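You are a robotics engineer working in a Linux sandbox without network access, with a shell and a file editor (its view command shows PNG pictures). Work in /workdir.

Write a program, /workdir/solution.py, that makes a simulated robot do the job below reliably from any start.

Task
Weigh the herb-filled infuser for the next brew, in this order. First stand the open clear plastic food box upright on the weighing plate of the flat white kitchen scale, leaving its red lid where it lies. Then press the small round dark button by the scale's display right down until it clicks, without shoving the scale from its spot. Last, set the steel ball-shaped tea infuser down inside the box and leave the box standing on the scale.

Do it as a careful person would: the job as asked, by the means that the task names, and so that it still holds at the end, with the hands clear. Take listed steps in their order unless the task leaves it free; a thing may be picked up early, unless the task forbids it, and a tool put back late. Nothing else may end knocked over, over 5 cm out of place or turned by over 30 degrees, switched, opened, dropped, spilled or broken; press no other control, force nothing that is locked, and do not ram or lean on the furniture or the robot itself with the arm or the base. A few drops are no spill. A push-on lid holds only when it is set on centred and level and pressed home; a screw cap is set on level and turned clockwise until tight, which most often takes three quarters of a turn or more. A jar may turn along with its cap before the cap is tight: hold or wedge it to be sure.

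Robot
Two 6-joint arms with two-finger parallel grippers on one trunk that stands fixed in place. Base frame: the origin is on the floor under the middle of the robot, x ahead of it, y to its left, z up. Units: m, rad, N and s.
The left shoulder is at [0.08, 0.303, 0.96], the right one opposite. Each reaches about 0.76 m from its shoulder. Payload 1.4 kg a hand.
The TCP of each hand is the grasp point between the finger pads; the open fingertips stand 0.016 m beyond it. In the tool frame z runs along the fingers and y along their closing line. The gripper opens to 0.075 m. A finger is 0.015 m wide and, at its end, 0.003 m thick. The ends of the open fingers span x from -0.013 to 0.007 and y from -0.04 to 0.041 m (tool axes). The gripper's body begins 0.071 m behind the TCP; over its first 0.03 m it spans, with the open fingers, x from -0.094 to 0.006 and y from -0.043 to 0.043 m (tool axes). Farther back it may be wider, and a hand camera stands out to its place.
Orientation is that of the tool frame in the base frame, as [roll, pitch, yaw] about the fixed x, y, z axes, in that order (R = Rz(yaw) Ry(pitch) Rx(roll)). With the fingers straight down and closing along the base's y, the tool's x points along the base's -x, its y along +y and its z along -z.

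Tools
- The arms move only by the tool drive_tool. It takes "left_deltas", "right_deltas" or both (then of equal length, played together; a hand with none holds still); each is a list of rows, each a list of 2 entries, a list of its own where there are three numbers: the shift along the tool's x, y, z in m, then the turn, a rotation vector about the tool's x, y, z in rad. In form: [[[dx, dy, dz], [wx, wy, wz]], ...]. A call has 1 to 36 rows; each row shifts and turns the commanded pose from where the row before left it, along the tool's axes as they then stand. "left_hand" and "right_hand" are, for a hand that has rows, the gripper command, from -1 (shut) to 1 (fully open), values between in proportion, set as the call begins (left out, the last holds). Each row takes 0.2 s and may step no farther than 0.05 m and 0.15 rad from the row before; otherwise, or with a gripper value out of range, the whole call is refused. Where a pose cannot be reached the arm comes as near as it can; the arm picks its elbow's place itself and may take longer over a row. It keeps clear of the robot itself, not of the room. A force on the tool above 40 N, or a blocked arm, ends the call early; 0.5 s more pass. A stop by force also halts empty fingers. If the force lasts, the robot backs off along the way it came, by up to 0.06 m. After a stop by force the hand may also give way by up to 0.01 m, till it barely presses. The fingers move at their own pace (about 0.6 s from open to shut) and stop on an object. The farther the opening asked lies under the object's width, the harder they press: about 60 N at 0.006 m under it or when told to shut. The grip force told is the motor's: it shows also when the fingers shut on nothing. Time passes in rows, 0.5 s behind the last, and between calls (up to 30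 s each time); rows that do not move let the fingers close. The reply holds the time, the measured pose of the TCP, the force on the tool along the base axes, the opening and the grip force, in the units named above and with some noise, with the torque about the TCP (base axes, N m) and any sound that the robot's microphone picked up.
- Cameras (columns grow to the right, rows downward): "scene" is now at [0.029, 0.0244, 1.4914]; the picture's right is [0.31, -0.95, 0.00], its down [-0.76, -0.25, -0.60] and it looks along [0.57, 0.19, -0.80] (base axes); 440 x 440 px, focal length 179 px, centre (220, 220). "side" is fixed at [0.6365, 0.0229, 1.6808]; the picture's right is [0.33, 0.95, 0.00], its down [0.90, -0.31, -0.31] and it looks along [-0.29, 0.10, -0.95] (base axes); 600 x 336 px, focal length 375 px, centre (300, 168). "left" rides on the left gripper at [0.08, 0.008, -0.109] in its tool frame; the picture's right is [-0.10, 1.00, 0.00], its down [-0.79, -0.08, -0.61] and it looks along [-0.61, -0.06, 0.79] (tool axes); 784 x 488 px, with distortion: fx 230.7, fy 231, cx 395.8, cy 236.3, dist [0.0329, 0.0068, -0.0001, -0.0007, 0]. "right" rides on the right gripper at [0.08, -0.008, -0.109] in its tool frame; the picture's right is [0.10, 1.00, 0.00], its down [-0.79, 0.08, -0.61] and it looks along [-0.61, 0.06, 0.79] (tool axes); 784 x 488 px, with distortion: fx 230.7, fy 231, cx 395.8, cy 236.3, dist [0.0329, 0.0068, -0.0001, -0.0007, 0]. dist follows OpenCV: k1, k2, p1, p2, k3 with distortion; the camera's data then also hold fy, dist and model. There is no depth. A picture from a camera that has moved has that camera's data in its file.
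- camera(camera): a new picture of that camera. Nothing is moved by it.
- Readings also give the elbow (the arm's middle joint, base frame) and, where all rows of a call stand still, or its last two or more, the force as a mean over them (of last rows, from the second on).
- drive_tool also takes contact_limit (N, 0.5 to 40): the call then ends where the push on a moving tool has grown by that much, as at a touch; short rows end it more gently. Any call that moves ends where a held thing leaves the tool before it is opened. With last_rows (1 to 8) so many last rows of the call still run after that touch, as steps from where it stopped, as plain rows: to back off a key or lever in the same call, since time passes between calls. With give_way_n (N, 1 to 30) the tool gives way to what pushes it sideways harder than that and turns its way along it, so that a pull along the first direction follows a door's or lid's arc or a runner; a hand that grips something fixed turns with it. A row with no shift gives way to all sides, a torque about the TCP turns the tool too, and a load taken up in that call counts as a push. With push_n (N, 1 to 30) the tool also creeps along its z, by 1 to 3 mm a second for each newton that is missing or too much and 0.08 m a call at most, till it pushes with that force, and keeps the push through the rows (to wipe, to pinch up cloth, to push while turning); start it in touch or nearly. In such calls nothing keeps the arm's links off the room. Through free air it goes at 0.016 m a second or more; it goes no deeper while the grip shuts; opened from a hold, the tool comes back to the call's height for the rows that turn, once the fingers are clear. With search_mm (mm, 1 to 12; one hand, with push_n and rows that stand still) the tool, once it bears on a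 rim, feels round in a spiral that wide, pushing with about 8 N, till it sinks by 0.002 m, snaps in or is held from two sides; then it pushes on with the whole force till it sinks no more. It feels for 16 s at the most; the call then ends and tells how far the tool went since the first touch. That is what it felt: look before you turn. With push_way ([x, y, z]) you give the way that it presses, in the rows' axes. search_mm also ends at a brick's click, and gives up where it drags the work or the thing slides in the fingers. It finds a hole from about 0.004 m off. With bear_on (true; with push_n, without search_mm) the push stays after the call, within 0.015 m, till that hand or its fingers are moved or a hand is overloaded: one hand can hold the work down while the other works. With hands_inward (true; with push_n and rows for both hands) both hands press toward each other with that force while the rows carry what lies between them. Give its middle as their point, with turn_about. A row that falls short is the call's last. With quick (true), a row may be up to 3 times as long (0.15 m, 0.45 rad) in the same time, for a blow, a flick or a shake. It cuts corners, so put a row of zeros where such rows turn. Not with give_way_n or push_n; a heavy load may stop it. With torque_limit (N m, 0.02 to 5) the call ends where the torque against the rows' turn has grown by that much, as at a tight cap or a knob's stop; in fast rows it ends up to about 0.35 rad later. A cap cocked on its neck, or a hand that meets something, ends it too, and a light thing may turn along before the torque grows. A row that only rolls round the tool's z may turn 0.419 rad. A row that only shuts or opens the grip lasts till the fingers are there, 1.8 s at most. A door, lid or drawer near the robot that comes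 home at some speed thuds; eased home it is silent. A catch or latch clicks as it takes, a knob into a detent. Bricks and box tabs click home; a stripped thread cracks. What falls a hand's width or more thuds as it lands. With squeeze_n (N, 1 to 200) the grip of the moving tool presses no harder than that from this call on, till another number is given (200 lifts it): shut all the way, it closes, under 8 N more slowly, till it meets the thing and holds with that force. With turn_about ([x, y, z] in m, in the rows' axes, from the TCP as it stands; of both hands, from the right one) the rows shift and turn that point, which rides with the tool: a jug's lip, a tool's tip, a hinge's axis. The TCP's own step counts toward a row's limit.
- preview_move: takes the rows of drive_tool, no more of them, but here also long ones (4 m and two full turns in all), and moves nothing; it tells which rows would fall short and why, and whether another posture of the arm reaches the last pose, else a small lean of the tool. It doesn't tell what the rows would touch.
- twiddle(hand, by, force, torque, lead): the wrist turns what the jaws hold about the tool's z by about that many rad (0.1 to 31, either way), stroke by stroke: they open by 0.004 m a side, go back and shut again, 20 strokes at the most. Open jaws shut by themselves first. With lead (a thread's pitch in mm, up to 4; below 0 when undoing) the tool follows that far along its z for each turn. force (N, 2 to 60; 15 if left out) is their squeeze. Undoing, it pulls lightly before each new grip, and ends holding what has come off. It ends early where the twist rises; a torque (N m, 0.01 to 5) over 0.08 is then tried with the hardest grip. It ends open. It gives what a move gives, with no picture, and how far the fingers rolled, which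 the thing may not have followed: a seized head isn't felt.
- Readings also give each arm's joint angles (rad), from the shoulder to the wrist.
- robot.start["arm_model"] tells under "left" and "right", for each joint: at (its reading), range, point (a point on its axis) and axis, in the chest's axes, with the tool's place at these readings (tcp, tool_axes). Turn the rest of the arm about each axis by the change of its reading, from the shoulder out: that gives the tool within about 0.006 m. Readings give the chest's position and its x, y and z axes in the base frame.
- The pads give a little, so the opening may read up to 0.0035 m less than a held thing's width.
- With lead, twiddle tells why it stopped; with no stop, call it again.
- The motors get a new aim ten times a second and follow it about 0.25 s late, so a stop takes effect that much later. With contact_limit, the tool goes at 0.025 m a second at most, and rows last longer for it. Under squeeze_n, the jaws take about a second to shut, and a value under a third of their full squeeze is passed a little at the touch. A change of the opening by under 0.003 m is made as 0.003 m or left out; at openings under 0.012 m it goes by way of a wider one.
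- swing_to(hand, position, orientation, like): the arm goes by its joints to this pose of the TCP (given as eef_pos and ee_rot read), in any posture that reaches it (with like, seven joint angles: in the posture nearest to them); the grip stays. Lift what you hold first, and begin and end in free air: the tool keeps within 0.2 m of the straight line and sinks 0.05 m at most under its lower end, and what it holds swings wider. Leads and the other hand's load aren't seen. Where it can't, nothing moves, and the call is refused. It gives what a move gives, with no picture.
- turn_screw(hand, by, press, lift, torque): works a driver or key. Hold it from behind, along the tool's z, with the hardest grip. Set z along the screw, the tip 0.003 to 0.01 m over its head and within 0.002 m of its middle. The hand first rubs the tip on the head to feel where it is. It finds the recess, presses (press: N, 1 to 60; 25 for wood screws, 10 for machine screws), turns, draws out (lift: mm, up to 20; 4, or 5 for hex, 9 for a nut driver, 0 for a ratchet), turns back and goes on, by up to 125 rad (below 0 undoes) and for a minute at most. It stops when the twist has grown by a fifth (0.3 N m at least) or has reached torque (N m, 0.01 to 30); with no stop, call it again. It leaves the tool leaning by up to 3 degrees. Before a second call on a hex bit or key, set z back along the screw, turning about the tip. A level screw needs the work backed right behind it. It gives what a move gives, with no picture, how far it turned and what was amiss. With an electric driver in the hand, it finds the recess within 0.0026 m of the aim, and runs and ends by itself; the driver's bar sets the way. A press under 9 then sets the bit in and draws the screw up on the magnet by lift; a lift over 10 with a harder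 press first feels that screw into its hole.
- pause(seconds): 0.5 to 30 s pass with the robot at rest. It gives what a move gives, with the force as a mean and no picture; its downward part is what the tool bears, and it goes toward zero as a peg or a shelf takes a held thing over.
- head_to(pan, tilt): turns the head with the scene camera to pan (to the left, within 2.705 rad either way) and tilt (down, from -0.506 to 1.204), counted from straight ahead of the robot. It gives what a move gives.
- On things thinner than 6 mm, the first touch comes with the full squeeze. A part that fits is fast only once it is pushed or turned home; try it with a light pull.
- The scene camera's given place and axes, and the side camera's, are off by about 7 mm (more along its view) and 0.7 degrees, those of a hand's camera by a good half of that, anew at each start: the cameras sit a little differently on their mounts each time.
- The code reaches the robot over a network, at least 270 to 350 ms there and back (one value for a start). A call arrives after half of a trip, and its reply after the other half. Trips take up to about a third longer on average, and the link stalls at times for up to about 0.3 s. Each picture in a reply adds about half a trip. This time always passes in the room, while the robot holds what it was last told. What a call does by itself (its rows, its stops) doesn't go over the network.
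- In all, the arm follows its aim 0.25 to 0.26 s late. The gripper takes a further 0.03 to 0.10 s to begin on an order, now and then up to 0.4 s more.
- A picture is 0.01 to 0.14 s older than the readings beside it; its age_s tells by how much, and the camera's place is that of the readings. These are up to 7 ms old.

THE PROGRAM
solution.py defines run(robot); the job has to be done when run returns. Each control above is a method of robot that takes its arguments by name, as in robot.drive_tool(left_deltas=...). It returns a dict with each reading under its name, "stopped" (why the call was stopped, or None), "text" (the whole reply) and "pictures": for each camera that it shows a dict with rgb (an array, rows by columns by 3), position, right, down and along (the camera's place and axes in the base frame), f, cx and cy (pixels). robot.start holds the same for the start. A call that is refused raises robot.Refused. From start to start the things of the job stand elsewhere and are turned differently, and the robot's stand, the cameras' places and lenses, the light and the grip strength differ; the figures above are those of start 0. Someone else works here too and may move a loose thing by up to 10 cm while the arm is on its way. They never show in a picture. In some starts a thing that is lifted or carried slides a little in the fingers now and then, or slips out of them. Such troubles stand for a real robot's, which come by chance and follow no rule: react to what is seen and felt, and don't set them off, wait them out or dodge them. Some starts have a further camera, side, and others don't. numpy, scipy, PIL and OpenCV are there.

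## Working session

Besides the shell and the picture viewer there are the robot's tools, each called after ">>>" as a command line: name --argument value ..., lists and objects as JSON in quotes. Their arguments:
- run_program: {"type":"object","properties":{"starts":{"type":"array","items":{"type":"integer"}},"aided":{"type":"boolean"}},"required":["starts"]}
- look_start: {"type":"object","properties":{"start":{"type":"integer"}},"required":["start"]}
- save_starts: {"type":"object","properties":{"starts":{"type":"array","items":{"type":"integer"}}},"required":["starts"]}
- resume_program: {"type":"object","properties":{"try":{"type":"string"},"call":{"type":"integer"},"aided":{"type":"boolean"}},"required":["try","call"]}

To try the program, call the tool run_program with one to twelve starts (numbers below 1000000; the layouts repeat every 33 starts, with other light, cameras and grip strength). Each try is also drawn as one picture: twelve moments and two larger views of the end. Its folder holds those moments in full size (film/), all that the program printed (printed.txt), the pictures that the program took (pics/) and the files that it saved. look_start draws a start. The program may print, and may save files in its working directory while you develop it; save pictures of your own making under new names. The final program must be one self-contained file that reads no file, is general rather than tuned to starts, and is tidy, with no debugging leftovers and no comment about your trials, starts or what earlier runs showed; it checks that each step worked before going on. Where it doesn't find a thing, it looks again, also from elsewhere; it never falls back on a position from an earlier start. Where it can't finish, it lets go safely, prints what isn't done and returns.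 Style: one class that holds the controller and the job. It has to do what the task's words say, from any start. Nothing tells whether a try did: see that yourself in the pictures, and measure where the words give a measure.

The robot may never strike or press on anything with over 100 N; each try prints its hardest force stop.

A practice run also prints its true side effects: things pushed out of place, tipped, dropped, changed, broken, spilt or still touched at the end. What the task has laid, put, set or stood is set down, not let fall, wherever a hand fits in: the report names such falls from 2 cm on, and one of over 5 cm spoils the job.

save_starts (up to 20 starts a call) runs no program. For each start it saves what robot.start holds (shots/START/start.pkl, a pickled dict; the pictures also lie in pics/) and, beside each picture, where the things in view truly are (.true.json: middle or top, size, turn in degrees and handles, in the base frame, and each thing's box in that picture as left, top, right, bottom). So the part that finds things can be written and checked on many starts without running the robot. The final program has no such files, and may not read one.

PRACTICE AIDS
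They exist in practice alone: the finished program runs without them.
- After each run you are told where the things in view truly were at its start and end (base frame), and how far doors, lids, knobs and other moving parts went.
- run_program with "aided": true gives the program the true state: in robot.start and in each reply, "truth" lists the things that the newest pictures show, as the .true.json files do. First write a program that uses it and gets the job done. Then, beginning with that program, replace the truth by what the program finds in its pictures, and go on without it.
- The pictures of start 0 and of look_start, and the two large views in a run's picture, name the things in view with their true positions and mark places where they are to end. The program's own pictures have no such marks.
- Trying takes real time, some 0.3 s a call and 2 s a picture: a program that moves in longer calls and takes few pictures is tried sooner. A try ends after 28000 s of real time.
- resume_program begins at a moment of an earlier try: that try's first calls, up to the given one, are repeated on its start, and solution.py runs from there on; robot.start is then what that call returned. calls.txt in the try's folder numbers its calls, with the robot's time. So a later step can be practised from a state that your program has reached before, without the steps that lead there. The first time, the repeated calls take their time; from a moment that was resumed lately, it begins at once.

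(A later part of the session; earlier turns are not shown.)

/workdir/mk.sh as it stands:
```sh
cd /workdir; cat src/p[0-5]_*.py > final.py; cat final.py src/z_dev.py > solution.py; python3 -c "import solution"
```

```bash
cd /workdir && cat src/p4_plan.py; ls runs; sh mk.sh
```

```text
# ---------------------------------------------------------------- planning
# Costs count about 1 for a small drawback; a plan over HOPELESS is not tried.

def choices(**ranges):
    """Every combination of the given values, as flat arrays by name."""
    grids = np.meshgrid(*ranges.values(), indexing='ij')
    return SimpleNamespace(**{name: grid.ravel() for name, grid in zip(ranges, grids)})


def picked(table, rows):
    """Some rows of a table of arrays."""
    return SimpleNamespace(**{name: column[rows] for name, column in vars(table).items()})


def degrees(first, last, step):
    return np.radians(np.arange(first, last + step / 2, step))


def lack(value, wanted):
    """By how many mm a margin falls short of the wanted one."""
    return 1000 * np.maximum(wanted - value, 0)


def obstacles(scene, without=None):
    """What stands on the counter, as (outline, spot, top)."""
    things = {}
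    if scene.scale is not None:
        things['scale'] = SCALE_OUTLINE, scene.scale, BUTTON_TOP
    if scene.lid is not None:
        things['lid'] = np.add(LID_OUTLINE, 0.012), scene.lid, COUNTER + LID_HEIGHT
    if scene.box is not None:
        things['box'] = BOX_RIM, spot_of(scene.box), placed(BOX_BODIES[0], *scene.box)[:, 2].max()
    if scene.ball is not None:
        things['infuser'] = disc(BALL_RADIUS), spot_of(scene.ball), scene.ball[0][2] + BALL_HEIGHT
    return [thing for name, thing in things.items() if name != without]


def clear_heights(position, axes, points, things, clearance):
    """For each pose, the lowest height of the TCP at which the tool's points pass over everything."""
    points = placed(points, position, axes)
    ground = np.full(points.shape[:-1], COUNTER)
    for outline, spot, top in things:
        ground[(outside(outline, spot, points) < 0.025) & (ground < top)] = top
    return position[:, 2] + (ground - points[..., 2]).max(1) + clearance


def crowding(position, axes, opening, things):
    """The cost of poses at which the hand comes close to things or its body to the counter."""
    points = placed(hand_points(opening), position, axes)
    gap = points[..., FINGER_POINTS:, 2].min(-1) - COUNTER - 0.003
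    for outline, spot, top in things:
        gap = np.minimum(gap, np.maximum(outside(outline, spot, points), points[..., 2] - top).min(-1))
    return 0.1 * lack(gap, 0.018) + lack(gap, 0.006)


def strain(arm, position, axes):
    """The cost of poses near the end of an arm's range, there or on the way down to them,
    and of those from which its camera looks out too flat."""
    margin = np.minimum(reach_margin(arm, position, axes), reach_margin(arm, position + 0.07 * UP, axes))
    flat = np.maximum(axes[..., 2, 2] + np.cos(0.65), 0)
    return 0.04 * lack(margin, 0.035) + 0.5 * lack(margin, 0.014) + 6 * flat


def plan_reach(arm, target, point, opening, things, tilt):
    """The best pose that brings a point of the tool to a target from above, with about that tilt."""
    options = choices(aside=degrees(-100, 100, 10), tilt=degrees(0, 50, 2.5))
    axes = pointing(bearing(arm.hand, target) + options.aside, options.tilt)
    position = target - axes @ point
    cost = (2 * np.abs(options.tilt - tilt) + 0.5 * np.abs(options.aside)
            + crowding(position, axes, opening, things) + strain(arm, position, axes))
    k = cost.argmin()
    return SimpleNamespace(hand=arm.hand, pose=(position[k], axes[k]), cost=cost[k])


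def plan_ball_grip(arm, foot, things):
    return plan_reach(arm, foot + BALL_HEIGHT / 2 * UP, BALL_IN_HAND, FULL_OPENING, things, 0.3)


def ball_entries(options):
    """Adds to ways of holding the ball over the box's floor their TCP pose, in the box's
    frame, and their cost."""
    axes = pointing(options.heading, options.tilt, options.roll)
    middle = np.stack([options.x, options.y, BOX_FLOOR + BALL_HEIGHT / 2 + options.drop], -1)
    position = middle - axes @ BALL_IN_HAND
    points = placed(hand_points(BALL_GRIP.opening), position, axes)
    fingers, rest = points[:, :FINGER_POINTS], points[:, FINGER_POINTS:]
    astride = np.maximum(-beyond(BOX_MOUTH, fingers[..., 0], fingers[..., 1]), fingers[..., 2] - BOX_HEIGHT)
    gap = np.min([gap_to_box(points).min(1), astride.min(1) + 0.004, fingers[..., 2].min(1) - BOX_FLOOR,
                  rest[..., 2].min(1) - 0.008, -beyond(BOX_FOOT, options.x, options.y) - BALL_RADIUS + 0.001], 0)
    cost = (100 * options.drop + 0.3 * lack(-options.drop, -0.014) + lack(-options.drop, -0.035)
            + 0.15 * lack(gap, 0.007) + lack(gap, 0.004) + 0.2 * np.abs(options.roll) + 10 * np.abs(options.x))
    return SimpleNamespace(**{**vars(options), 'position': position, 'axes': axes, 'cost': cost})


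def ball_entry_table():
    """A coarse grid of ball entries, each as low as it can well be."""
    drops = [0.0, 0.005, 0.01, 0.014, 0.018, 0.024, 0.032]
    options = choices(heading=degrees(0, 345, 15), tilt=degrees(15, 65, 5), roll=degrees(-45, 45, 15),
                      x=[-0.025, 0.0, 0.025], y=[-0.008, 0.0, 0.008], drop=drops)
    parts = np.array_split(np.arange(len(options.x)), 100)
    costs = np.concatenate([ball_entries(picked(options, part)).cost for part in parts]).reshape(-1, len(drops))
    rows = len(drops) * np.arange(len(costs)) + costs.argmin(1)
    return ball_entries(picked(options, rows[costs.min(1) < np.where(options.tilt[rows] > 0.75, 10, 1.5)]))


def entry_costs(arm, entries, box):
    return entries.cost + strain(arm, *joined(box, (entries.position, entries.axes)))


def plan_ball_entry(arm, entries, box):
    """The best pose at which to let the ball go in the box."""
    steps = dict(heading=0.13, tilt=0.045, roll=0.13, x=0.008, y=0.003, drop=0.0025)
    for part in (1.0, 0.5, 0.25):
        best = vars(picked(entries, entry_costs(arm, entries, box).argmin()))
        options = choices(**{name: best[name] + part * step * np.array([-1, 0, 1]) for name, step in steps.items()})
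        entries = ball_entries(picked(options, options.drop >= 0))
    costs = entry_costs(arm, entries, box)
    best = picked(entries, costs.argmin())
    return SimpleNamespace(pose=joined(box, (best.position, best.axes)), entries=entries, cost=costs.min())


def free_places(scene, outline, headings):
    """Spots between the arms where a thing could be put down on bare cloth with room round it."""
    mask = cv2.blur(scene.cloth[0.006][1], (3, 3))
    options = choices(x=np.arange(0.42, 0.63, 0.035), y=np.arange(-0.24, 0.25, 0.04), heading=headings)
    spots = []
    for spot in np.transpose([options.x, options.y, options.heading]):
        round_it = stand(loop(np.add(outline, 0.02)), spot, COUNTER)
        cells = ((np.array([MAP[0], MAP[2]]) - round_it[:, :2]) / 0.006).astype(int)
        gap = min(outside(other, place, round_it).min() for other, place, _ in obstacles(scene))
        if mask[tuple(cells.T)].mean() > 0.93 and gap > 0.015:
            spots.append(spot)
    return spots


def plan_ball_move(arms, scene, entries):
    """Which hand takes the ball how, and where it lets go: in the box (with the entries
    near the chosen one), or else where the other hand can take over."""
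    things = obstacles(scene, 'infuser')
    picks = {hand: plan_ball_grip(arm, scene.ball[0], things) for hand, arm in arms.items()}
    ends = {hand: plan_ball_entry(arm, entries, scene.box) for hand, arm in arms.items()}
    plans = [SimpleNamespace(hand=hand, pick=picks[hand].pose, end=ends[hand].pose, entries=ends[hand].entries,
                             cost=picks[hand].cost + ends[hand].cost) for hand in arms]
    if min(plan.cost for plan in plans) > HANDOVER:
        for spot in free_places(scene, disc(BALL_RADIUS + 0.01), [0.0]):
            there = {hand: plan_ball_grip(arm, upright(spot, COUNTER)[0], things) for hand, arm in arms.items()}
            onward = HANDOVER + min(there[hand].cost + ends[hand].cost for hand in arms)
            plans += [SimpleNamespace(hand=hand, pick=picks[hand].pose, end=there[hand].pose, entries=None,
                                      cost=picks[hand].cost + there[hand].cost + onward) for hand in arms]
    return min(plans, key=lambda plan: plan.cost)


def box_grips():
    """Pinches of the box's wall: their TCP pose, in the box's frame, and their cost."""
    options = choices(wall=np.arange(4), facing=[1, -1], along=[-0.03, -0.02, -0.01, 0.0, 0.01], tilt=degrees(0, 55, 5))
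    normal = options.wall * np.pi / 2
    short = options.wall % 2 == 0
    out = np.where(short, BOX_MOUTH[0], BOX_MOUTH[1]) + 0.001
    position = np.stack([out, options.facing * options.along, np.full_like(out, BOX_HEIGHT - BOX_GRIP_DEPTH)], -1)
    position = (turn('z', normal) @ position[..., None])[..., 0]
    axes = turn('z', normal) @ turn('y', BOX_DRAFT) @ pointing(options.facing * np.pi / 2, options.tilt)
    points = placed(hand_points(BOX_GRIP.opening), position, axes)
    gap = np.minimum(gap_to_box(points).min(1), points[..., 2].min(1) - 0.015)
    pinched = placed(hand_points(0.0)[:FINGER_POINTS], position, axes)
    sideways = np.abs(np.where(short[:, None], pinched[..., 1], pinched[..., 0]))
    straight = np.where(short, BOX_RIM[1], BOX_RIM[0]) - BOX_RIM[2]
    curved = np.where(pinched[..., 2] < BOX_HEIGHT, sideways, 0).max(1) - straight
    cost = (1.5 * short + 30 * np.abs(options.along) + 0.6 * np.abs(options.tilt - 0.25)
            + 0.3 * lack(gap, 0.006) + 0.3 * lack(-curved, -0.003))
    return picked(SimpleNamespace(position=position, axes=axes, cost=cost), cost < 4)


def on_plate(box, scale):
    """Whether the box stands upright and well within the weighing plate."""
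    x, y, height = relative_to(on_scale(scale, PLATE), SCALE_TOP, box[0])
    return np.hypot(x, y) < 0.046 and abs(height) < 0.004 and lean_of(box) < 0.03


def plate_goals(arms, scene, entries):
    """Poses for the box on the weighing plate, with a cost that favours the plate's middle,
    room by the button and an easy way in for the ball."""
    middle, button = on_scale(scene.scale, PLATE), upright(on_scale(scene.scale, BUTTON), BUTTON_TOP)[0]
    fetch = dict.fromkeys(arms, 0.0)
    if scene.ball is not None:
        fetch = {hand: plan_ball_grip(arm, scene.ball[0], []).cost for hand, arm in arms.items()}
    fetch = {hand: min(cost, min(fetch.values()) + HANDOVER + 1) for hand, cost in fetch.items()}
    goals = []
    for back in (0.0, 0.012, 0.024, 0.034):
        for way in degrees(-50, 50, 25) if back else [0.0]:
            for heading in degrees(0, 170, 10):
                spot = np.array([middle[0] - back * np.cos(way), middle[1] - back * np.sin(way), heading])
                sole = relative_to(scene.scale, 0, stand(ring(BOX_SOLE, 0), spot, 0))[:, :2] - PLATE
                overhang = (np.abs(sole) - PLATE_HALF).max()
                room = outside(BOX_RIM, spot, button)
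                cost = (min(fetch[hand] + entry_costs(arm, entries, upright(spot, SCALE_TOP)).min()
                            for hand, arm in arms.items())
                        + 30 * back + 1500 * back ** 2 + 0.15 * lack(-overhang, -0.003)
                        + 0.04 * lack(room, 0.045) + 0.5 * lack(room, 0.025))
                goals += [(upright(spot + [0, 0, half], SCALE_TOP), cost) for half in (0.0, np.pi)]
    return goals


def carry_way(hand, start, end, count=12):
    """TCP poses on the straight way between two, turning the way that keeps the wrist unwound."""
    def wound(pose):
        outward = bearing(hand, pose[0])
        return outward + wrap(np.arctan2(pose[1][1, 1], pose[1][0, 1]) - np.pi / 2 - outward)

    angle = wound(end) - wound(start)
    rest = spin_of(start[1].T @ turn('z', -angle) @ end[1])
    part = np.linspace(0, 1, count)
    return np.linspace(start[0], end[0], count), turn('z', part * angle) @ start[1] @ spin(part[:, None] * rest)


def plan_box_move(arms, scene, entries):
    """Which hand takes the box how, and where it stands it: on the plate, or else where
    the other hand can take over."""
    grips, things = box_grips(), obstacles(scene, 'box')
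    tool = grips.position, grips.axes

    def costs(arm, goals):
        return np.array([cost + strain(arm, *joined(pose, tool)) for pose, cost in goals])

    goals = plate_goals(arms, scene, entries)
    onward = {hand: grips.cost + costs(arm, goals).min(0) for hand, arm in arms.items()}
    for spot in free_places(scene, BOX_RIM, degrees(0, 330, 30)):
        poses = joined(upright(spot, COUNTER), tool)
        cost = min((onward[hand] + strain(arm, *poses)).min() for hand, arm in arms.items())
        goals.append((upright(spot, COUNTER), cost + HANDOVER))
    picks = joined(scene.box, tool)
    first = grips.cost + crowding(*picks, BOX_GRIP.opening, things)
    total = np.array([first + strain(arm, *picks) + costs(arm, goals) for arm in arms.values()])
    for index in np.argsort(total, axis=None)[:300]:
        a, g, k = np.unravel_index(index, total.shape)
        arm, goal, grip = list(arms.values())[a], goals[g][0], (tool[0][k], tool[1][k])
        way = carry_way(arm.hand, raised(joined(scene.box, grip), 0.04), raised(joined(goal, grip), 0.03))
        if reach_margin(arm, *way).min() > 0.006:
            return SimpleNamespace(hand=arm.hand, grip=grip, goal=goal, cost=total[a, g, k])
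    return SimpleNamespace(cost=np.inf)
002_start0
003_start17
004_start0
005_start0
006_start1
006_start11
006_start15
006_start3
006_start6
006_start9
007_start1
007_start6
008_start6
009_start0
```

>>> run_program --starts '[1,6,9,11,15,17]' --aided true

```text
start 1: the program ran to its end; ended at 165 s after 82 calls; force stops 0; side effects: none; picture: runs/010_start1/film.png
truly, at the start (base frame, m): food box middle [0.574, 0.214, 0.732], turned 5.0 degrees; kitchen scale pan top [0.615, 0.039, 0.72], turned -72.0 degrees; kitchen scale tare button middle [0.533, -0.046, 0.721], slid to -0.0 (shut 0.0, open 0.002); steel tea infuser middle [0.418, -0.147, 0.72], turned -129.0 degrees; kitchen scale middle [0.598, 0.033, 0.711], turned -72.0 degrees
truly, at the end (base frame, m): food box middle [0.617, 0.035, 0.75], turned -61.0 degrees; kitchen scale pan top [0.615, 0.039, 0.72], turned -72.0 degrees; kitchen scale tare button middle [0.533, -0.046, 0.721], slid to -0.0 (shut 0.0, open 0.002); steel tea infuser middle [0.628, 0.039, 0.743], turned -66.0 degrees; kitchen scale middle [0.598, 0.033, 0.711], turned -72.0 degrees
truly, parts that move: kitchen scale tare button slides from 0 (shut) to 2 (open) mm: -0 at the start, -0 to 2 on the way, -0 at the end; left stock cupboard door turns from 0 (shut) to 108 (open) degrees: 0 at the start, 0 to 0 on the way, 0 at the end
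calls 82 t 164 cpu 15 | BOX-l c2, BALL-l c1

start 6: the program ran to its end; ended at 322 s after 166 calls; force stops 0; side effects: none; picture: runs/010_start6/film.png
truly, at the start (base frame, m): food box middle [0.564, 0.318, 0.732], turned 100.0 degrees; kitchen scale pan top [0.697, 0.031, 0.72], turned -65.0 degrees; kitchen scale tare button middle [0.627, -0.064, 0.721], slid to -0.0 (shut 0.0, open 0.002); steel tea infuser middle [0.375, -0.124, 0.72], turned -89.0 degrees; kitchen scale middle [0.681, 0.023, 0.711], turned -65.0 degrees
truly, at the end (base frame, m): food box middle [0.685, 0.032, 0.75], turned 137.0 degrees; kitchen scale pan top [0.697, 0.031, 0.72], turned -65.0 degrees; kitchen scale tare button middle [0.627, -0.064, 0.721], slid to -0.0 (shut 0.0, open 0.002); steel tea infuser middle [0.704, 0.004, 0.743], turned -22.0 degrees; kitchen scale middle [0.681, 0.023, 0.711], turned -65.0 degrees
truly, parts that move: kitchen scale tare button slides from 0 (shut) to 2 (open) mm: -0 at the start, -0 to 2 on the way, -0 at the end; top counter drawer slides from 0 (shut) to 415 (open) mm: 0 at the start, 0 to 0 on the way, 0 at the end; second counter drawer slides from 0 (shut) to 415 (open) mm: 0 at the start, 0 to 0 on the way, 0 at the end; third counter drawer slides from 0 (shut) to 415 (open) mm: 0 at the start, 0 to 0 on the way, 0 at the end; left stock cupboard door turns from 0 (shut) to 108 (open) degrees: 0 at the start, 0 to 0 on the way, 0 at the end; right stock cupboard door turns from 0 (shut) to 108 (open) degrees: 0 at the start, 0 to 0 on the way, 0 at the end
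calls 166 t 321 cpu 28 | miss-BOX@4, BOX-l c7, @32 Trouble: the left arm stopped: stopped in row 16 (left hand): the held thing left the tool; the commanded pose is now the measured one., miss-BOX@34, BOX-l c7, BALL-l c4, unloc@111, miss-box@111, unloc@114, miss-box@114, @114 Trouble: the box is not where it was seen., BALL-l c3, miss-ball@128, @128 Trouble: the infuser is not where it was seen., BALL-l c4, unloc@150, unloc@153

start 9: the program ran to its end; ended at 162 s after 86 calls; force stops 0; side effects: none; picture: runs/010_start9/film.png
truly, at the start (base frame, m): food box middle [0.603, 0.249, 0.732], turned 80.0 degrees; kitchen scale pan top [0.601, 0.023, 0.72], turned -66.0 degrees; kitchen scale tare button middle [0.529, -0.069, 0.721], slid to -0.0 (shut 0.0, open 0.002); steel tea infuser middle [0.605, -0.217, 0.72], turned 58.0 degrees; kitchen scale middle [0.585, 0.016, 0.711], turned -66.0 degrees; blue bottle cap middle [0.505, 0.924, 0.862], turned -70.0 degrees; barrel plug middle [0.593, 0.768, 0.707], turned -65.0 degrees
truly, at the end (base frame, m): food box middle [0.602, 0.025, 0.75], turned -11.0 degrees; kitchen scale pan top [0.601, 0.023, 0.72], turned -66.0 degrees; kitchen scale tare button middle [0.529, -0.069, 0.721], slid to -0.0 (shut 0.0, open 0.002); steel tea infuser middle [0.609, 0.034, 0.742], turned 119.0 degrees; kitchen scale middle [0.585, 0.016, 0.711], turned -66.0 degrees
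truly, parts that move: kitchen scale tare button slides from 0 (shut) to 2 (open) mm: -0 at the start, -0 to 2 on the way, -0 at the end; top counter drawer slides from 0 (shut) to 415 (open) mm: 0 at the start, 0 to 0 on the way, 0 at the end; second counter drawer slides from 0 (shut) to 415 (open) mm: 0 at the start, 0 to 0 on the way, 0 at the end; left stock cupboard door turns from 0 (shut) to 108 (open) degrees: 0 at the start, 0 to 0 on the way, 0 at the end
calls 86 t 161 cpu 14 | BOX-l c3, BALL-r c2

start 11: the program ran to its end; ended at 163 s after 86 calls; force stops 0; side effects: none; picture: runs/010_start11/film.png
truly, at the start (base frame, m): food box middle [0.479, 0.155, 0.732], turned -123.0 degrees; kitchen scale pan top [0.667, -0.082, 0.72], turned -89.0 degrees; kitchen scale tare button middle [0.564, -0.139, 0.721], slid to -0.0 (shut 0.0, open 0.002); steel tea infuser middle [0.535, -0.361, 0.72], turned -65.0 degrees; kitchen scale middle [0.649, -0.082, 0.711], turned -89.0 degrees; blue bottle cap middle [0.506, 0.874, 0.862], turned -70.0 degrees; barrel plug middle [0.594, 0.718, 0.707], turned -65.0 degrees; water bottle middle [0.506, 0.874, 0.783], turned -70.0 degrees
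truly, at the end (base frame, m): food box middle [0.666, -0.079, 0.75], turned 160.0 degrees; kitchen scale pan top [0.667, -0.082, 0.72], turned -89.0 degrees; kitchen scale tare button middle [0.564, -0.139, 0.721], slid to -0.0 (shut 0.0, open 0.002); steel tea infuser middle [0.68, -0.072, 0.743], turned 10.0 degrees; kitchen scale middle [0.649, -0.082, 0.711], turned -89.0 degrees
truly, parts that move: kitchen scale tare button slides from 0 (shut) to 2 (open) mm: -0 at the start, -0 to 2 on the way, -0 at the end; top counter drawer slides from 0 (shut) to 415 (open) mm: 0 at the start, 0 to 0 on the way, 0 at the end; left stock cupboard door turns from 0 (shut) to 108 (open) degrees: 0 at the start, 0 to 0 on the way, 0 at the end; right stock cupboard door turns from 0 (shut) to 108 (open) degrees: 0 at the start, 0 to 0 on the way, 0 at the end
calls 86 t 163 cpu 14 | unloc@9, BOX-r c3, BALL-r c1

start 15: the program ran to its end; ended at 184 s after 98 calls; force stops 0; side effects: none; picture: runs/010_start15/film.png
truly, at the start (base frame, m): food box middle [0.441, 0.231, 0.732], turned -5.0 degrees; kitchen scale pan top [0.695, -0.056, 0.72], turned -105.0 degrees; kitchen scale tare button middle [0.581, -0.082, 0.721], slid to -0.0 (shut 0.0, open 0.002); steel tea infuser middle [0.46, -0.231, 0.72], turned -160.0 degrees; kitchen scale middle [0.678, -0.051, 0.711], turned -105.0 degrees
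truly, at the end (base frame, m): food box middle [0.689, -0.052, 0.75], turned -34.0 degrees; kitchen scale pan top [0.695, -0.056, 0.72], turned -105.0 degrees; kitchen scale tare button middle [0.581, -0.082, 0.721], slid to -0.0 (shut 0.0, open 0.002); steel tea infuser middle [0.714, -0.055, 0.743], turned -130.0 degrees; kitchen scale middle [0.678, -0.051, 0.711], turned -105.0 degrees
truly, parts that move: kitchen scale tare button slides from 0 (shut) to 2 (open) mm: -0 at the start, -0 to 2 on the way, -0 at the end; left stock cupboard door turns from 0 (shut) to 108 (open) degrees: 0 at the start, 0 to 0 on the way, 0 at the end; second counter drawer slides from 0 (shut) to 415 (open) mm: 0 at the start, 0 to 0 on the way, 0 at the end
calls 98 t 183 cpu 16 | BOX-r c7 short, unloc@18, BALL-r c3, miss-ball@63, @63 Trouble: the infuser is not where it was seen., BALL-r c3

start 17: the program ran to its end; ended at 153 s after 82 calls; force stops 0; side effects: none; picture: runs/010_start17/film.png
truly, at the start (base frame, m): food box middle [0.449, 0.248, 0.732], turned -99.0 degrees; kitchen scale pan top [0.457, -0.032, 0.72], turned -72.0 degrees; kitchen scale tare button middle [0.376, -0.117, 0.721], slid to -0.0 (shut 0.0, open 0.002); steel tea infuser middle [0.416, -0.198, 0.72], turned 98.0 degrees; kitchen scale middle [0.44, -0.038, 0.711], turned -72.0 degrees
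truly, at the end (base frame, m): food box middle [0.46, -0.035, 0.75], turned -80.0 degrees; kitchen scale pan top [0.457, -0.032, 0.72], turned -72.0 degrees; kitchen scale tare button middle [0.376, -0.117, 0.721], slid to -0.0 (shut 0.0, open 0.002); steel tea infuser middle [0.453, -0.036, 0.742], turned 115.0 degrees; kitchen scale middle [0.44, -0.038, 0.711], turned -72.0 degrees
truly, parts that move: kitchen scale tare button slides from 0 (shut) to 2 (open) mm: -0 at the start, -0 to 2 on the way, -0 at the end; second counter drawer slides from 0 (shut) to 415 (open) mm: 0 at the start, 0 to 0 on the way, 0 at the end; left stock cupboard door turns from 0 (shut) to 108 (open) degrees: 0 at the start, 0 to 0 on the way, 0 at the end
calls 82 t 152 cpu 15 | BOX-l c0, BALL-r c0
```

```bash
cd /workdir && ls runs/010_start6 && cut -c1-220 runs/010_start6/trace.txt | sed -n '18,75p'
```

```text
calls.txt
film
film.png
log.pkl
pics
printed.txt
solution.py
trace.txt
   T box [564, 318, 732] 100.0 0; infuser [375, -124, 720] -89.0 0; scale [681, 23, 711] -65.0 0;
   # located [7, 1, -1] [-0.2  0.5 -0.3]
   # bias [-0.5 -0.3  0.8 -0.3 -2.9  2.6] shift [-3, -3, -1]
9 l t=25 n22 d629 {'left_hand': 1.0} p=[564, 85, 869] t26 sp32 F=[-10, 5, -2] w=74.9
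10 camera left
   T box [564, 318, 732] 100.0 0; infuser [375, -124, 720] -89.0 0; scale [681, 23, 711] -65.0 0;
   # located [-5, 4, -1] [ 0.1 -0.4  0.5]
11 l t=31 n21 d627 {'left_hand': 1.0} p=[229, 527, 990] t3 sp107 F=[2, 3, 1] w=74.9
12 camera right
   T box [564, 318, 732] 100.0 0; infuser [375, -124, 720] -89.0 0; scale [681, 23, 711] -65.0 0;
   # tips [-4, -4, 2]
   # located [-1, 13, -13] [-1.9 -3.8 -4.9]
   # bias [-0.4 -0.4 -0.1 -3.2 -1.3  4.5] shift [-10, 9, -7]
13 r t=37 n22 d639 {'right_hand': 1.0} p=[540, -35, 872] t26 sp26 F=[-12, -7, -2] w=74.9
14 camera right
   T box [564, 318, 732] 100.0 0; infuser [375, -124, 720] -89.0 0; scale [681, 23, 711] -65.0 0;
   # located [-18, -1, 0] [ 0.2  0.3 -0.4]
   # bias [ 1.2 -1.1 -0.2 -2.1 -1.2  6.3] shift [-18, -5, -13]
15 r t=43 n21 d639 {'right_hand': 1.0} p=[241, -524, 983] t5 sp106 F=[4, -4, 3] w=74.9
16 camera scene
   T box [564, 318, 732] 100.0 0; infuser [375, -124, 720] -89.0 0; scale [681, 23, 711] -65.0 0;
   # scale [667, 35, 720] y26 l0.0 s1.00 m1.00
   # BOX [552, 325, 702] y100 l0.0 s1.00 m1.00 s0.54 m0.00 s0.49 m0.30
   # ball [371, -113, 702] y0 l0.0 s1.00 m1.00
   # PLAN box left c6.7 grip [30, 40, 49] t40 goal [671, 43, 720] y140 l0.0
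17 l t=52 n24 d370 {'left_hand': 0.07} p=[500, 346, 844] t40 sp75 F=[-3, 0, 0] w=39.9
18 camera left
   T box [564, 318, 732] 100.0 0; infuser [375, -124, 720] -89.0 0; scale [681, 23, 711] -65.0 0;
   # located [0, -5, -2] [ 0.2  0.1 -0.3]
   # box [553, 318, 696] y100 l0.3 s0.72 m1.00 s0.72 m1.00
19 l t=54 n4 d43  p=[505, 341, 803] t40 sp84 F=[0, 0, 2] w=39.9
20 l t=56 n1 d7  p=[505, 340, 794] t40 sp84 F=[-3, 0, 1] w=39.9
21 l t=56 n1 d3  p=[506, 340, 793] t40 sp82 F=[-5, -2, 0] w=39.9
22 camera left
   T box [564, 318, 732] 100.0 0; infuser [375, -124, 720] -89.0 0; scale [681, 23, 711] -65.0 0;
   # located [-1, 3, 3] [ 0.2 -0.4  0.1]
   # box [553, 321, 700] y101 l0.3 s0.86 m1.00 s0.86 m1.00
   # goal box [507, 343, 748] t40
23 l t=58 n2 d19  p=[506, 343, 781] t40 sp87 F=[0, 1, 2] w=39.9
24 l t=60 n1 d7  p=[504, 342, 772] t40 sp88 F=[-4, 0, 2] w=39.9
25 l t=60 n1 d3  p=[507, 343, 772] t40 sp85 F=[-4, -2, 2] w=39.9
26 l t=62 n3 d20  p=[509, 343, 756] t40 sp86 F=[-5, -1, 2] w=39.9
27 l t=63 n1 d7  p=[508, 343, 749] t40 sp87 F=[0, 1, 2] w=39.9
28 l t=66 n1 d0 {'squeeze_n': 20, 'left_hand': -1.0} p=[507, 342, 747] t40 sp88 F=[0, 0, 2] w=6.6
29 l t=68 n4 d48  p=[499, 340, 780] t40 sp85 F=[1, 0, -2] w=6.3
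30 l t=70 n4 d62  p=[519, 283, 775] t40 sp102 F=[3, 0, -2] w=6.3
31 l t=72 n4 d43  p=[518, 284, 815] t40 sp97 F=[6, 1, -3] w=8.8
32 l t=76 n16 d272  p=[616, 25, 821] t40 sp23 F=[2, 0, -1] w=0.0 stopped in row 16 (left hand): the held thing left the tool; the commanded pose is now the
!! Trouble: the left arm stopped: stopped in row 16 (left hand): the held thing left the tool; the commanded pose is now the measured one.
33 l t=82 n26 d741 {'left_hand': 1.0} p=[228, 524, 985] t3 sp109 F=[1, -1, 0] w=74.9
34 camera scene
   T box [639, 121, 746] 112.0 12; infuser [375, -124, 720] -89.0 0; scale [681, 23, 711] -65.0 0;
   # scale [667, 35, 720] y26 l0.0 s1.00 m1.00
   # BOX None s1.00 m0.74 s0.27 m0.00 s0.27 m0.00
   # ball [371, -112, 702] y0 l0.0 s1.00 m1.00
35 l t=86 n10 d381 {'left_hand': 1.0} p=[468, 286, 867] t26 sp153 F=[-3, 0, 1] w=74.9
36 camera left
   T box [639, 121, 746] 112.0 12; infuser [375, -124, 720] -89.0 0; scale [681, 23, 711] -65.0 0;
```

View /workdir/runs/010_start6/film.png

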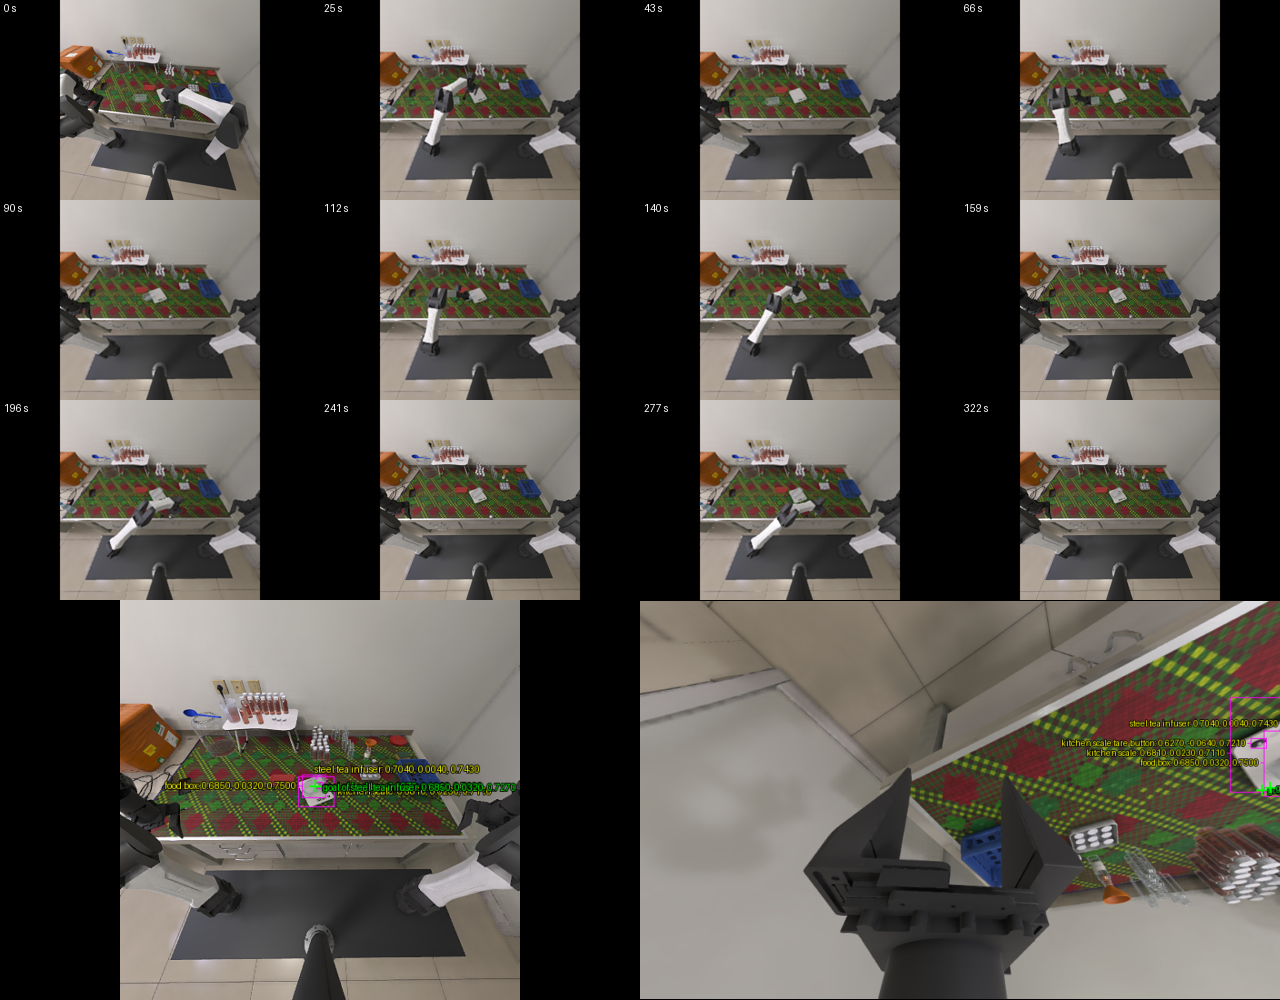

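```bash
cd /workdir && cut -c1-200 runs/010_start6/trace.txt | sed -n '76,290p' | grep -v '^   T' | cut -c1-150
```

```text
   # located [2, -1, 1] [-0.3 -0.3  0.1]
37 l t=90 n10 d383 {'left_hand': 1.0} p=[225, 521, 988] t3 sp110 F=[0, -2, -2] w=74.9
   # BOX [631, 125, 716] y113 l11.2 s0.73 m0.91 s0.61 m0.33 s0.63 m0.39
   # PLAN box left c7.2 grip [30, 40, 49] t40 goal [671, 43, 720] y140 l0.0
38 l t=98 n22 d582 {'left_hand': 0.07} p=[575, 150, 851] t50 sp93 F=[-7, 1, 1] w=38.8
39 camera left
   # located [-4, 1, -2] [ 0.3 -0.2  0.5]
   # box [631, 121, 712] y112 l11.5 s0.61 m0.98 s0.61 m0.98
40 l t=100 n4 d41  p=[577, 148, 809] t51 sp93 F=[-8, 0, 2] w=38.8
41 l t=101 n1 d7  p=[578, 142, 805] t51 sp93 F=[-6, 1, 3] w=38.8
42 camera left
   # located [1, 1, 1] [ 0.1 -0.   0.1]
   # box [630, 121, 714] y112 l11.8 s0.81 m0.98 s0.81 m0.98
   # goal box [578, 142, 755] t52
43 l t=103 n2 d21  p=[578, 144, 786] t51 sp92 F=[-6, 0, 3] w=38.8
44 l t=104 n1 d6  p=[580, 144, 782] t51 sp93 F=[-1, 0, 2] w=38.8
45 l t=105 n1 d3  p=[579, 143, 781] t52 sp94 F=[1, 1, 2] w=38.8
46 l t=107 n3 d23  p=[577, 142, 759] t51 sp96 F=[0, 1, 4] w=38.8
47 l t=108 n1 d3  p=[576, 143, 753] t51 sp96 F=[0, 2, 2] w=38.8
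48 l t=109 n1 d2  p=[576, 143, 753] t51 sp96 F=[-2, 1, 0] w=38.8
49 l t=112 n1 d0 {'squeeze_n': 20, 'left_hand': -1.0} p=[578, 142, 754] t51 sp95 F=[-3, 1, 2] w=6.3
50 l t=114 n7 d78  p=[569, 143, 811] t50 sp92 F=[-5, 0, -2] w=6.3
51 l t=115 n1 d4  p=[569, 143, 815] t50 sp91 F=[-1, 0, -4] w=6.3
52 l t=118 n11 d124  p=[620, 36, 817] t39 sp22 F=[-14, 6, -1] w=6.3
53 camera left
   # located [-2, 3, 0] [-0.2  0.2 -0.3]
   # scale [670, 31, 716] y26 l0.4 s0.81 m0.89
54 l t=120 n3 d30  p=[620, 35, 787] t38 sp18 F=[-13, 6, 1] w=6.3
55 l t=122 n2 d8  p=[629, 27, 792] t39 sp11 F=[-10, 5, 0] w=6.3
56 l t=123 n1 d4  p=[625, 29, 784] t39 sp12 F=[4, -1, -1] w=6.3
57 l t=124 n1 d5  p=[623, 30, 783] t38 sp12 F=[-1, 2, -1] w=6.3
58 camera left
   # located [-1, 1, 0] [0.1 0.  0. ]
   # scale [670, 32, 717] y26 l0.3 s0.91 m0.92
59 l t=125 n1 d8  p=[617, 35, 772] t37 sp15 F=[9, -5, -2] w=6.3
60 l t=127 n3 d17  p=[629, 28, 806] t39 sp8 F=[-14, 6, 0] w=6.3
61 l t=128 n2 d13  p=[622, 30, 782] t38 sp11 F=[11, -5, -2] w=6.3
62 l t=129 n1 d8  p=[629, 28, 800] t39 sp8 F=[-8, 4, 0] w=6.3
63 camera left
   # located [0, 0, 0] [-0.  0. -0.]
   # scale [670, 32, 716] y26 l0.3 s0.75 m0.90
64 l t=131 n2 d13  p=[618, 33, 773] t37 sp15 F=[15, -6, -4] w=6.3
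65 l t=133 n3 d16  p=[630, 27, 809] t40 sp8 F=[-10, 5, 1] w=6.3
66 l t=134 n3 d16  p=[621, 32, 775] t38 sp12 F=[7, -3, -1] w=6.3
67 l t=135 n2 d14  p=[631, 26, 804] t40 sp7 F=[-13, 7, 0] w=6.3
68 camera left
   # located [0, -1, 0] [-0. -0. -0.]
   # scale [670, 31, 716] y26 l0.3 s0.70 m0.87
69 l t=137 n2 d15  p=[619, 33, 773] t38 sp15 F=[11, -4, -3] w=6.3
70 l t=139 n2 d16  p=[631, 26, 806] t40 sp7 F=[-14, 6, 1] w=6.3
71 l t=140 n2 d14  p=[619, 32, 771] t37 sp13 F=[12, -4, -3] w=6.3
72 l t=141 n3 d17  p=[625, 29, 795] t38 sp9 F=[-5, 2, -2] w=6.3
   # goal scale [626, 28, 765] t40
73 l t=143 n4 d39  p=[628, 31, 766] t40 sp15 F=[12, -6, 0] w=6.3
74 l t=144 n1 d4  p=[625, 31, 766] t40 sp17 F=[9, -4, -1] w=6.3
75 l t=145 n1 d4  p=[622, 31, 767] t39 sp17 F=[-10, 4, 0] w=6.3
76 l t=146 n1 d4  p=[627, 28, 777] t39 sp13 F=[-16, 8, 1] w=6.3
77 l t=148 n2 d10  p=[626, 28, 768] t39 sp13 F=[-10, 6, 2] w=6.3
78 l t=149 n1 d0 {'left_hand': 0.07} p=[626, 28, 768] t39 sp12 F=[-4, 2, 1] w=40.3
79 l t=151 n6 d66  p=[624, 29, 818] t39 sp8 F=[-10, 4, -1] w=40.3
80 l t=153 n3 d27  p=[622, 29, 846] t39 sp8 F=[2, -1, -2] w=40.3
81 l t=159 n26 d755 {'left_hand': 1.0} p=[225, 528, 990] t3 sp107 F=[0, 0, -1] w=74.9
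82 camera scene
   # scale [667, 35, 720] y26 l0.0 s1.00 m1.00
   # BOX [669, 36, 720] y138 l0.0 s1.00 m0.74 s0.33 m1.00 s0.35 m1.00
   # ball [371, -112, 702] y0 l0.0 s1.00 m1.00
83 r t=165 n24 d689 {'right_hand': -1.0} p=[604, -57, 822] t39 sp30 F=[-10, -4, 0] w=0.0
84 camera right
   # located [-3, -3, 2] [-0.2  0.2  0.1]
   # button [614, -52, 723] y26 l0.0 s1.00 m1.00
85 r t=168 n5 d57  p=[609, -54, 774] t41 sp33 F=[-2, -2, 2] w=0.0
86 r t=169 n2 d10  p=[608, -54, 765] t41 sp35 F=[4, 2, 1] w=0.0
87 camera right
   # located [-1, 0, 1] [-0.1 -0.1 -0. ]
   # button [613, -52, 723] y26 l0.0 s1.00 m1.00
   # goal button [606, -55, 738] t40
88 r t=171 n3 d17  p=[606, -54, 749] t41 sp37 F=[0, -1, 2] w=0.0
89 r t=172 n1 d3  p=[606, -55, 746] t41 sp36 F=[4, 1, 1] w=0.0
90 r t=173 n1 d3  p=[606, -55, 743] t41 sp36 F=[1, 1, 1] w=0.0
91 r t=174 n1 d3  p=[606, -55, 739] t41 sp37 F=[-3, -2, 3] w=0.0
92 r t=175 n1 d3  p=[606, -55, 737] t40 sp36 F=[-3, -2, 3] w=0.0 heard: click
93 r t=177 n4 d14  p=[610, -53, 735] t41 sp36 F=[-9, -4, 7] w=0.0
94 r t=180 n11 d121  p=[602, -57, 821] t39 sp29 F=[0, 0, -4] w=0.0
95 r t=186 n24 d687 {'right_hand': 1.0} p=[238, -523, 984] t4 sp107 F=[4, -4, 2] w=74.5
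96 camera scene
   # scale [667, 35, 720] y26 l0.0 s1.00 m1.00
   # BOX [669, 36, 720] y138 l0.0 s1.00 m0.72 s0.38 m1.00 s0.35 m1.00
   # ball [371, -113, 702] y0 l0.0 s1.00 m1.00
   # PLAN ball left c3.5 pick [369, -110, 727] t18 end [677, 20, 758] t51
97 l t=194 n27 d800 {'left_hand': 1.0} p=[366, -109, 820] t17 sp35 F=[-3, 5, 0] w=74.9
98 camera left
   # located [6, 1, 1] [ 0.1 -0.3  0.1]
   # ball [370, -115, 702] y0 l0.0 s1.00 m0.71
99 l t=196 n4 d42  p=[368, -113, 785] t18 sp42 F=[-3, 5, 2] w=74.9
100 l t=197 n1 d7  p=[369, -113, 778] t18 sp43 F=[2, -2, 2] w=74.9
101 camera left
   # located [1, 0, 0] [-0.1 -0.2  0. ]
   # ball [370, -113, 702] y0 l0.0 s1.00 m0.69
   # goal infuser [368, -111, 727] t18
102 l t=200 n2 d19  p=[368, -112, 760] t18 sp46 F=[0, 0, 2] w=74.9
103 l t=200 n1 d7  p=[368, -111, 752] t18 sp47 F=[1, -1, 1] w=74.9
104 l t=202 n3 d22  p=[369, -111, 732] t18 sp48 F=[-4, 4, 3] w=74.9
105 l t=203 n1 d4  p=[368, -111, 728] t18 sp49 F=[1, 0, 1] w=74.9
106 l t=206 n1 d0 {'squeeze_n': 25, 'left_hand': -1.0} p=[367, -109, 725] t18 sp48 F=[1, -2, 3] w=43.7
107 l t=207 n5 d48  p=[363, -103, 755] t16 sp47 F=[1, -2, -4] w=43.7
108 l t=210 n9 d154  p=[503, -51, 760] t31 sp53 F=[5, -4, -1] w=43.7
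109 l t=212 n7 d84  p=[501, -50, 829] t30 sp42 F=[-3, 2, -2] w=43.7
110 l t=216 n12 d186  p=[668, 18, 837] t51 sp25 F=[-9, 4, 0] w=43.7
111 camera left
   # not located
   # box None s0.85 m0.41 s0.92 m0.52
112 l t=217 n1 d6  p=[672, 20, 835] t51 sp23 F=[-4, 3, 1] w=43.7
113 l t=218 n1 d7  p=[677, 20, 828] t51 sp20 F=[-10, 5, 1] w=43.7
114 camera left
   # not located
   # box None s0.85 m0.33 s0.93 m0.52
!! Trouble: the box is not where it was seen.
115 l t=224 n22 d347  p=[364, -111, 837] t18 sp35 F=[2, -1, 0] w=43.7
116 l t=227 n9 d105  p=[365, -113, 737] t18 sp46 F=[-2, 3, 1] w=43.7
117 l t=228 n1 d6  p=[367, -111, 732] t18 sp47 F=[0, 0, 2] w=43.7
118 l t=229 n1 d2  p=[367, -110, 730] t17 sp46 F=[-3, 2, 2] w=43.7
119 l t=230 n2 d10  p=[368, -111, 724] t18 sp46 F=[-5, 5, 3] w=43.7
120 l t=231 n1 d0 {'left_hand': 0.44} p=[369, -111, 722] t18 sp47 F=[-1, 1, 1] w=53.9
121 l t=234 n10 d118  p=[366, -106, 821] t16 sp35 F=[-4, 5, -2] w=53.9
122 l t=240 n26 d791 {'left_hand': 1.0} p=[227, 525, 990] t4 sp109 F=[3, 3, 1] w=74.9
123 camera scene
   # scale [667, 35, 720] y26 l0.0 s1.00 m1.00
   # BOX [669, 36, 720] y138 l0.0 s1.00 m0.74 s0.35 m1.00 s0.35 m1.00
   # ball [368, -115, 702] y0 l0.0 s1.00 m0.96
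   # PLAN ball left c3.2 pick [366, -112, 727] t18 end [677, 21, 759] t51
124 l t=249 n27 d806 {'left_hand': 1.0} p=[366, -111, 821] t18 sp38 F=[-1, 1, 0] w=74.9
125 camera left
   # located [-1, 0, 0] [ 0.1  0.1 -0. ]
   # ball [370, -117, 702] y0 l0.0 s1.00 m0.73
126 l t=251 n4 d41  p=[368, -116, 785] t18 sp40 F=[-1, 3, 1] w=74.9
127 l t=252 n1 d7  p=[369, -116, 779] t18 sp41 F=[0, 0, 2] w=74.9
128 camera left
   # located [0, -1, 0] [-0.1 -0.1 -0. ]
   # ball None 
!! Trouble: the infuser is not where it was seen.
129 l t=255 n6 d63  p=[365, -111, 821] t16 sp32 F=[-1, 1, -2] w=74.9
130 l t=262 n27 d800 {'left_hand': 1.0} p=[228, 526, 988] t3 sp108 F=[-1, -1, -2] w=74.9
131 camera scene
   # scale [667, 35, 720] y26 l0.0 s1.00 m1.00
   # BOX [670, 36, 720] y138 l0.0 s1.00 m0.77 s0.33 m1.00 s0.35 m1.00
   # ball [407, -178, 702] y0 l0.0 s1.00 m1.00
   # PLAN ball left c3.8 pick [405, -174, 726] t33 end [677, 20, 759] t51
132 l t=271 n31 d897 {'left_hand': 1.0} p=[405, -174, 819] t33 sp29 F=[1, -3, 1] w=74.9
133 camera left
   # located [-1, 3, 0] [0.2 0.1 0. ]
   # ball [409, -177, 702] y0 l0.0 s1.00 m0.70
134 l t=274 n4 d39  p=[406, -175, 782] t33 sp31 F=[-1, 2, 2] w=74.9
135 l t=275 n1 d5  p=[404, -173, 774] t32 sp33 F=[-4, 5, 2] w=74.9
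136 camera left
   # located [0, -1, 0] [-0.  -0.1  0. ]
   # ball [406, -178, 702] y0 l0.0 s1.00 m0.59
   # goal infuser [403, -174, 726] t33
137 l t=277 n2 d20  p=[404, -174, 757] t33 sp35 F=[-3, 5, 2] w=74.9
138 l t=278 n1 d5  p=[404, -175, 753] t33 sp35 F=[4, -3, 1] w=74.9
139 l t=279 n1 d2  p=[402, -172, 746] t32 sp37 F=[-3, 3, 2] w=74.9
140 l t=280 n1 d4  p=[402, -173, 749] t32 sp36 F=[-4, 7, 1] w=74.9
141 l t=281 n3 d20  p=[401, -171, 729] t32 sp36 F=[-5, 7, 2] w=74.9
142 l t=282 n1 d4  p=[403, -175, 728] t32 sp34 F=[-5, 6, 2] w=74.9
143 l t=285 n1 d0 {'squeeze_n': 25, 'left_hand': -1.0} p=[403, -176, 728] t32 sp33 F=[-4, 6, 2] w=44.1
144 l t=287 n4 d38  p=[400, -171, 747] t31 sp32 F=[-4, 6, -1] w=44.1
145 l t=288 n1 d6  p=[401, -172, 753] t31 sp32 F=[2, -2, -2] w=44.1
146 l t=290 n10 d157  p=[521, -85, 746] t38 sp43 F=[6, -5, -2] w=44.1
147 l t=293 n8 d87  p=[522, -86, 825] t37 sp34 F=[-6, 4, -2] w=44.1
148 l t=294 n1 d7  p=[523, -86, 830] t37 sp33 F=[-6, 4, -3] w=44.1
149 l t=297 n12 d189  p=[673, 18, 835] t50 sp18 F=[-12, 5, -1] w=44.1
150 camera left
   # not located
   # box [679, 44, 718] y141 l1.0 s0.96 m0.55 s0.96 m0.75
151 l t=299 n2 d17  p=[683, 25, 825] t51 sp15 F=[-12, 4, 2] w=44.1
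152 l t=300 n1 d4  p=[687, 27, 827] t51 sp13 F=[-10, 4, 0] w=44.1
153 camera left
   # not located
   # box [681, 46, 718] y137 l0.2 s0.93 m0.85 s0.93 m0.85
   # goal box [686, 30, 756] t50
154 l t=303 n4 d44  p=[684, 28, 784] t50 sp15 F=[-5, 1, 2] w=44.1
155 l t=304 n1 d4  p=[684, 31, 778] t49 sp15 F=[-13, 4, 3] w=44.1
156 l t=305 n1 d4  p=[688, 29, 783] t50 sp13 F=[-2, 1, -2] w=44.1
157 l t=306 n1 d2  p=[687, 30, 782] t50 sp13 F=[8, -3, 0] w=44.1
158 l t=307 n3 d22  p=[686, 31, 763] t50 sp13 F=[2, 0, 1] w=44.1
159 l t=308 n1 d6  p=[685, 31, 754] t50 sp14 F=[2, -1, 0] w=44.1
160 l t=310 n1 d2  p=[686, 29, 754] t50 sp13 F=[-16, 6, 3] w=44.1
161 l t=311 n1 d0 {'left_hand': 0.44} p=[689, 29, 758] t50 sp12 F=[0, 0, 1] w=53.9
162 l t=313 n7 d79  p=[684, 31, 814] t48 sp10 F=[-2, 0, -3] w=53.9
163 l t=314 n1 d7  p=[686, 30, 824] t49 sp9 F=[11, -4, -2] w=53.9
164 l t=315 n3 d24  p=[684, 30, 846] t48 sp8 F=[12, -4, -2] w=53.9
165 l t=321 n26 d789 {'left_hand': 1.0} p=[227, 527, 987] t5 sp108 F=[5, 3, 2] w=74.9
166 camera scene
```

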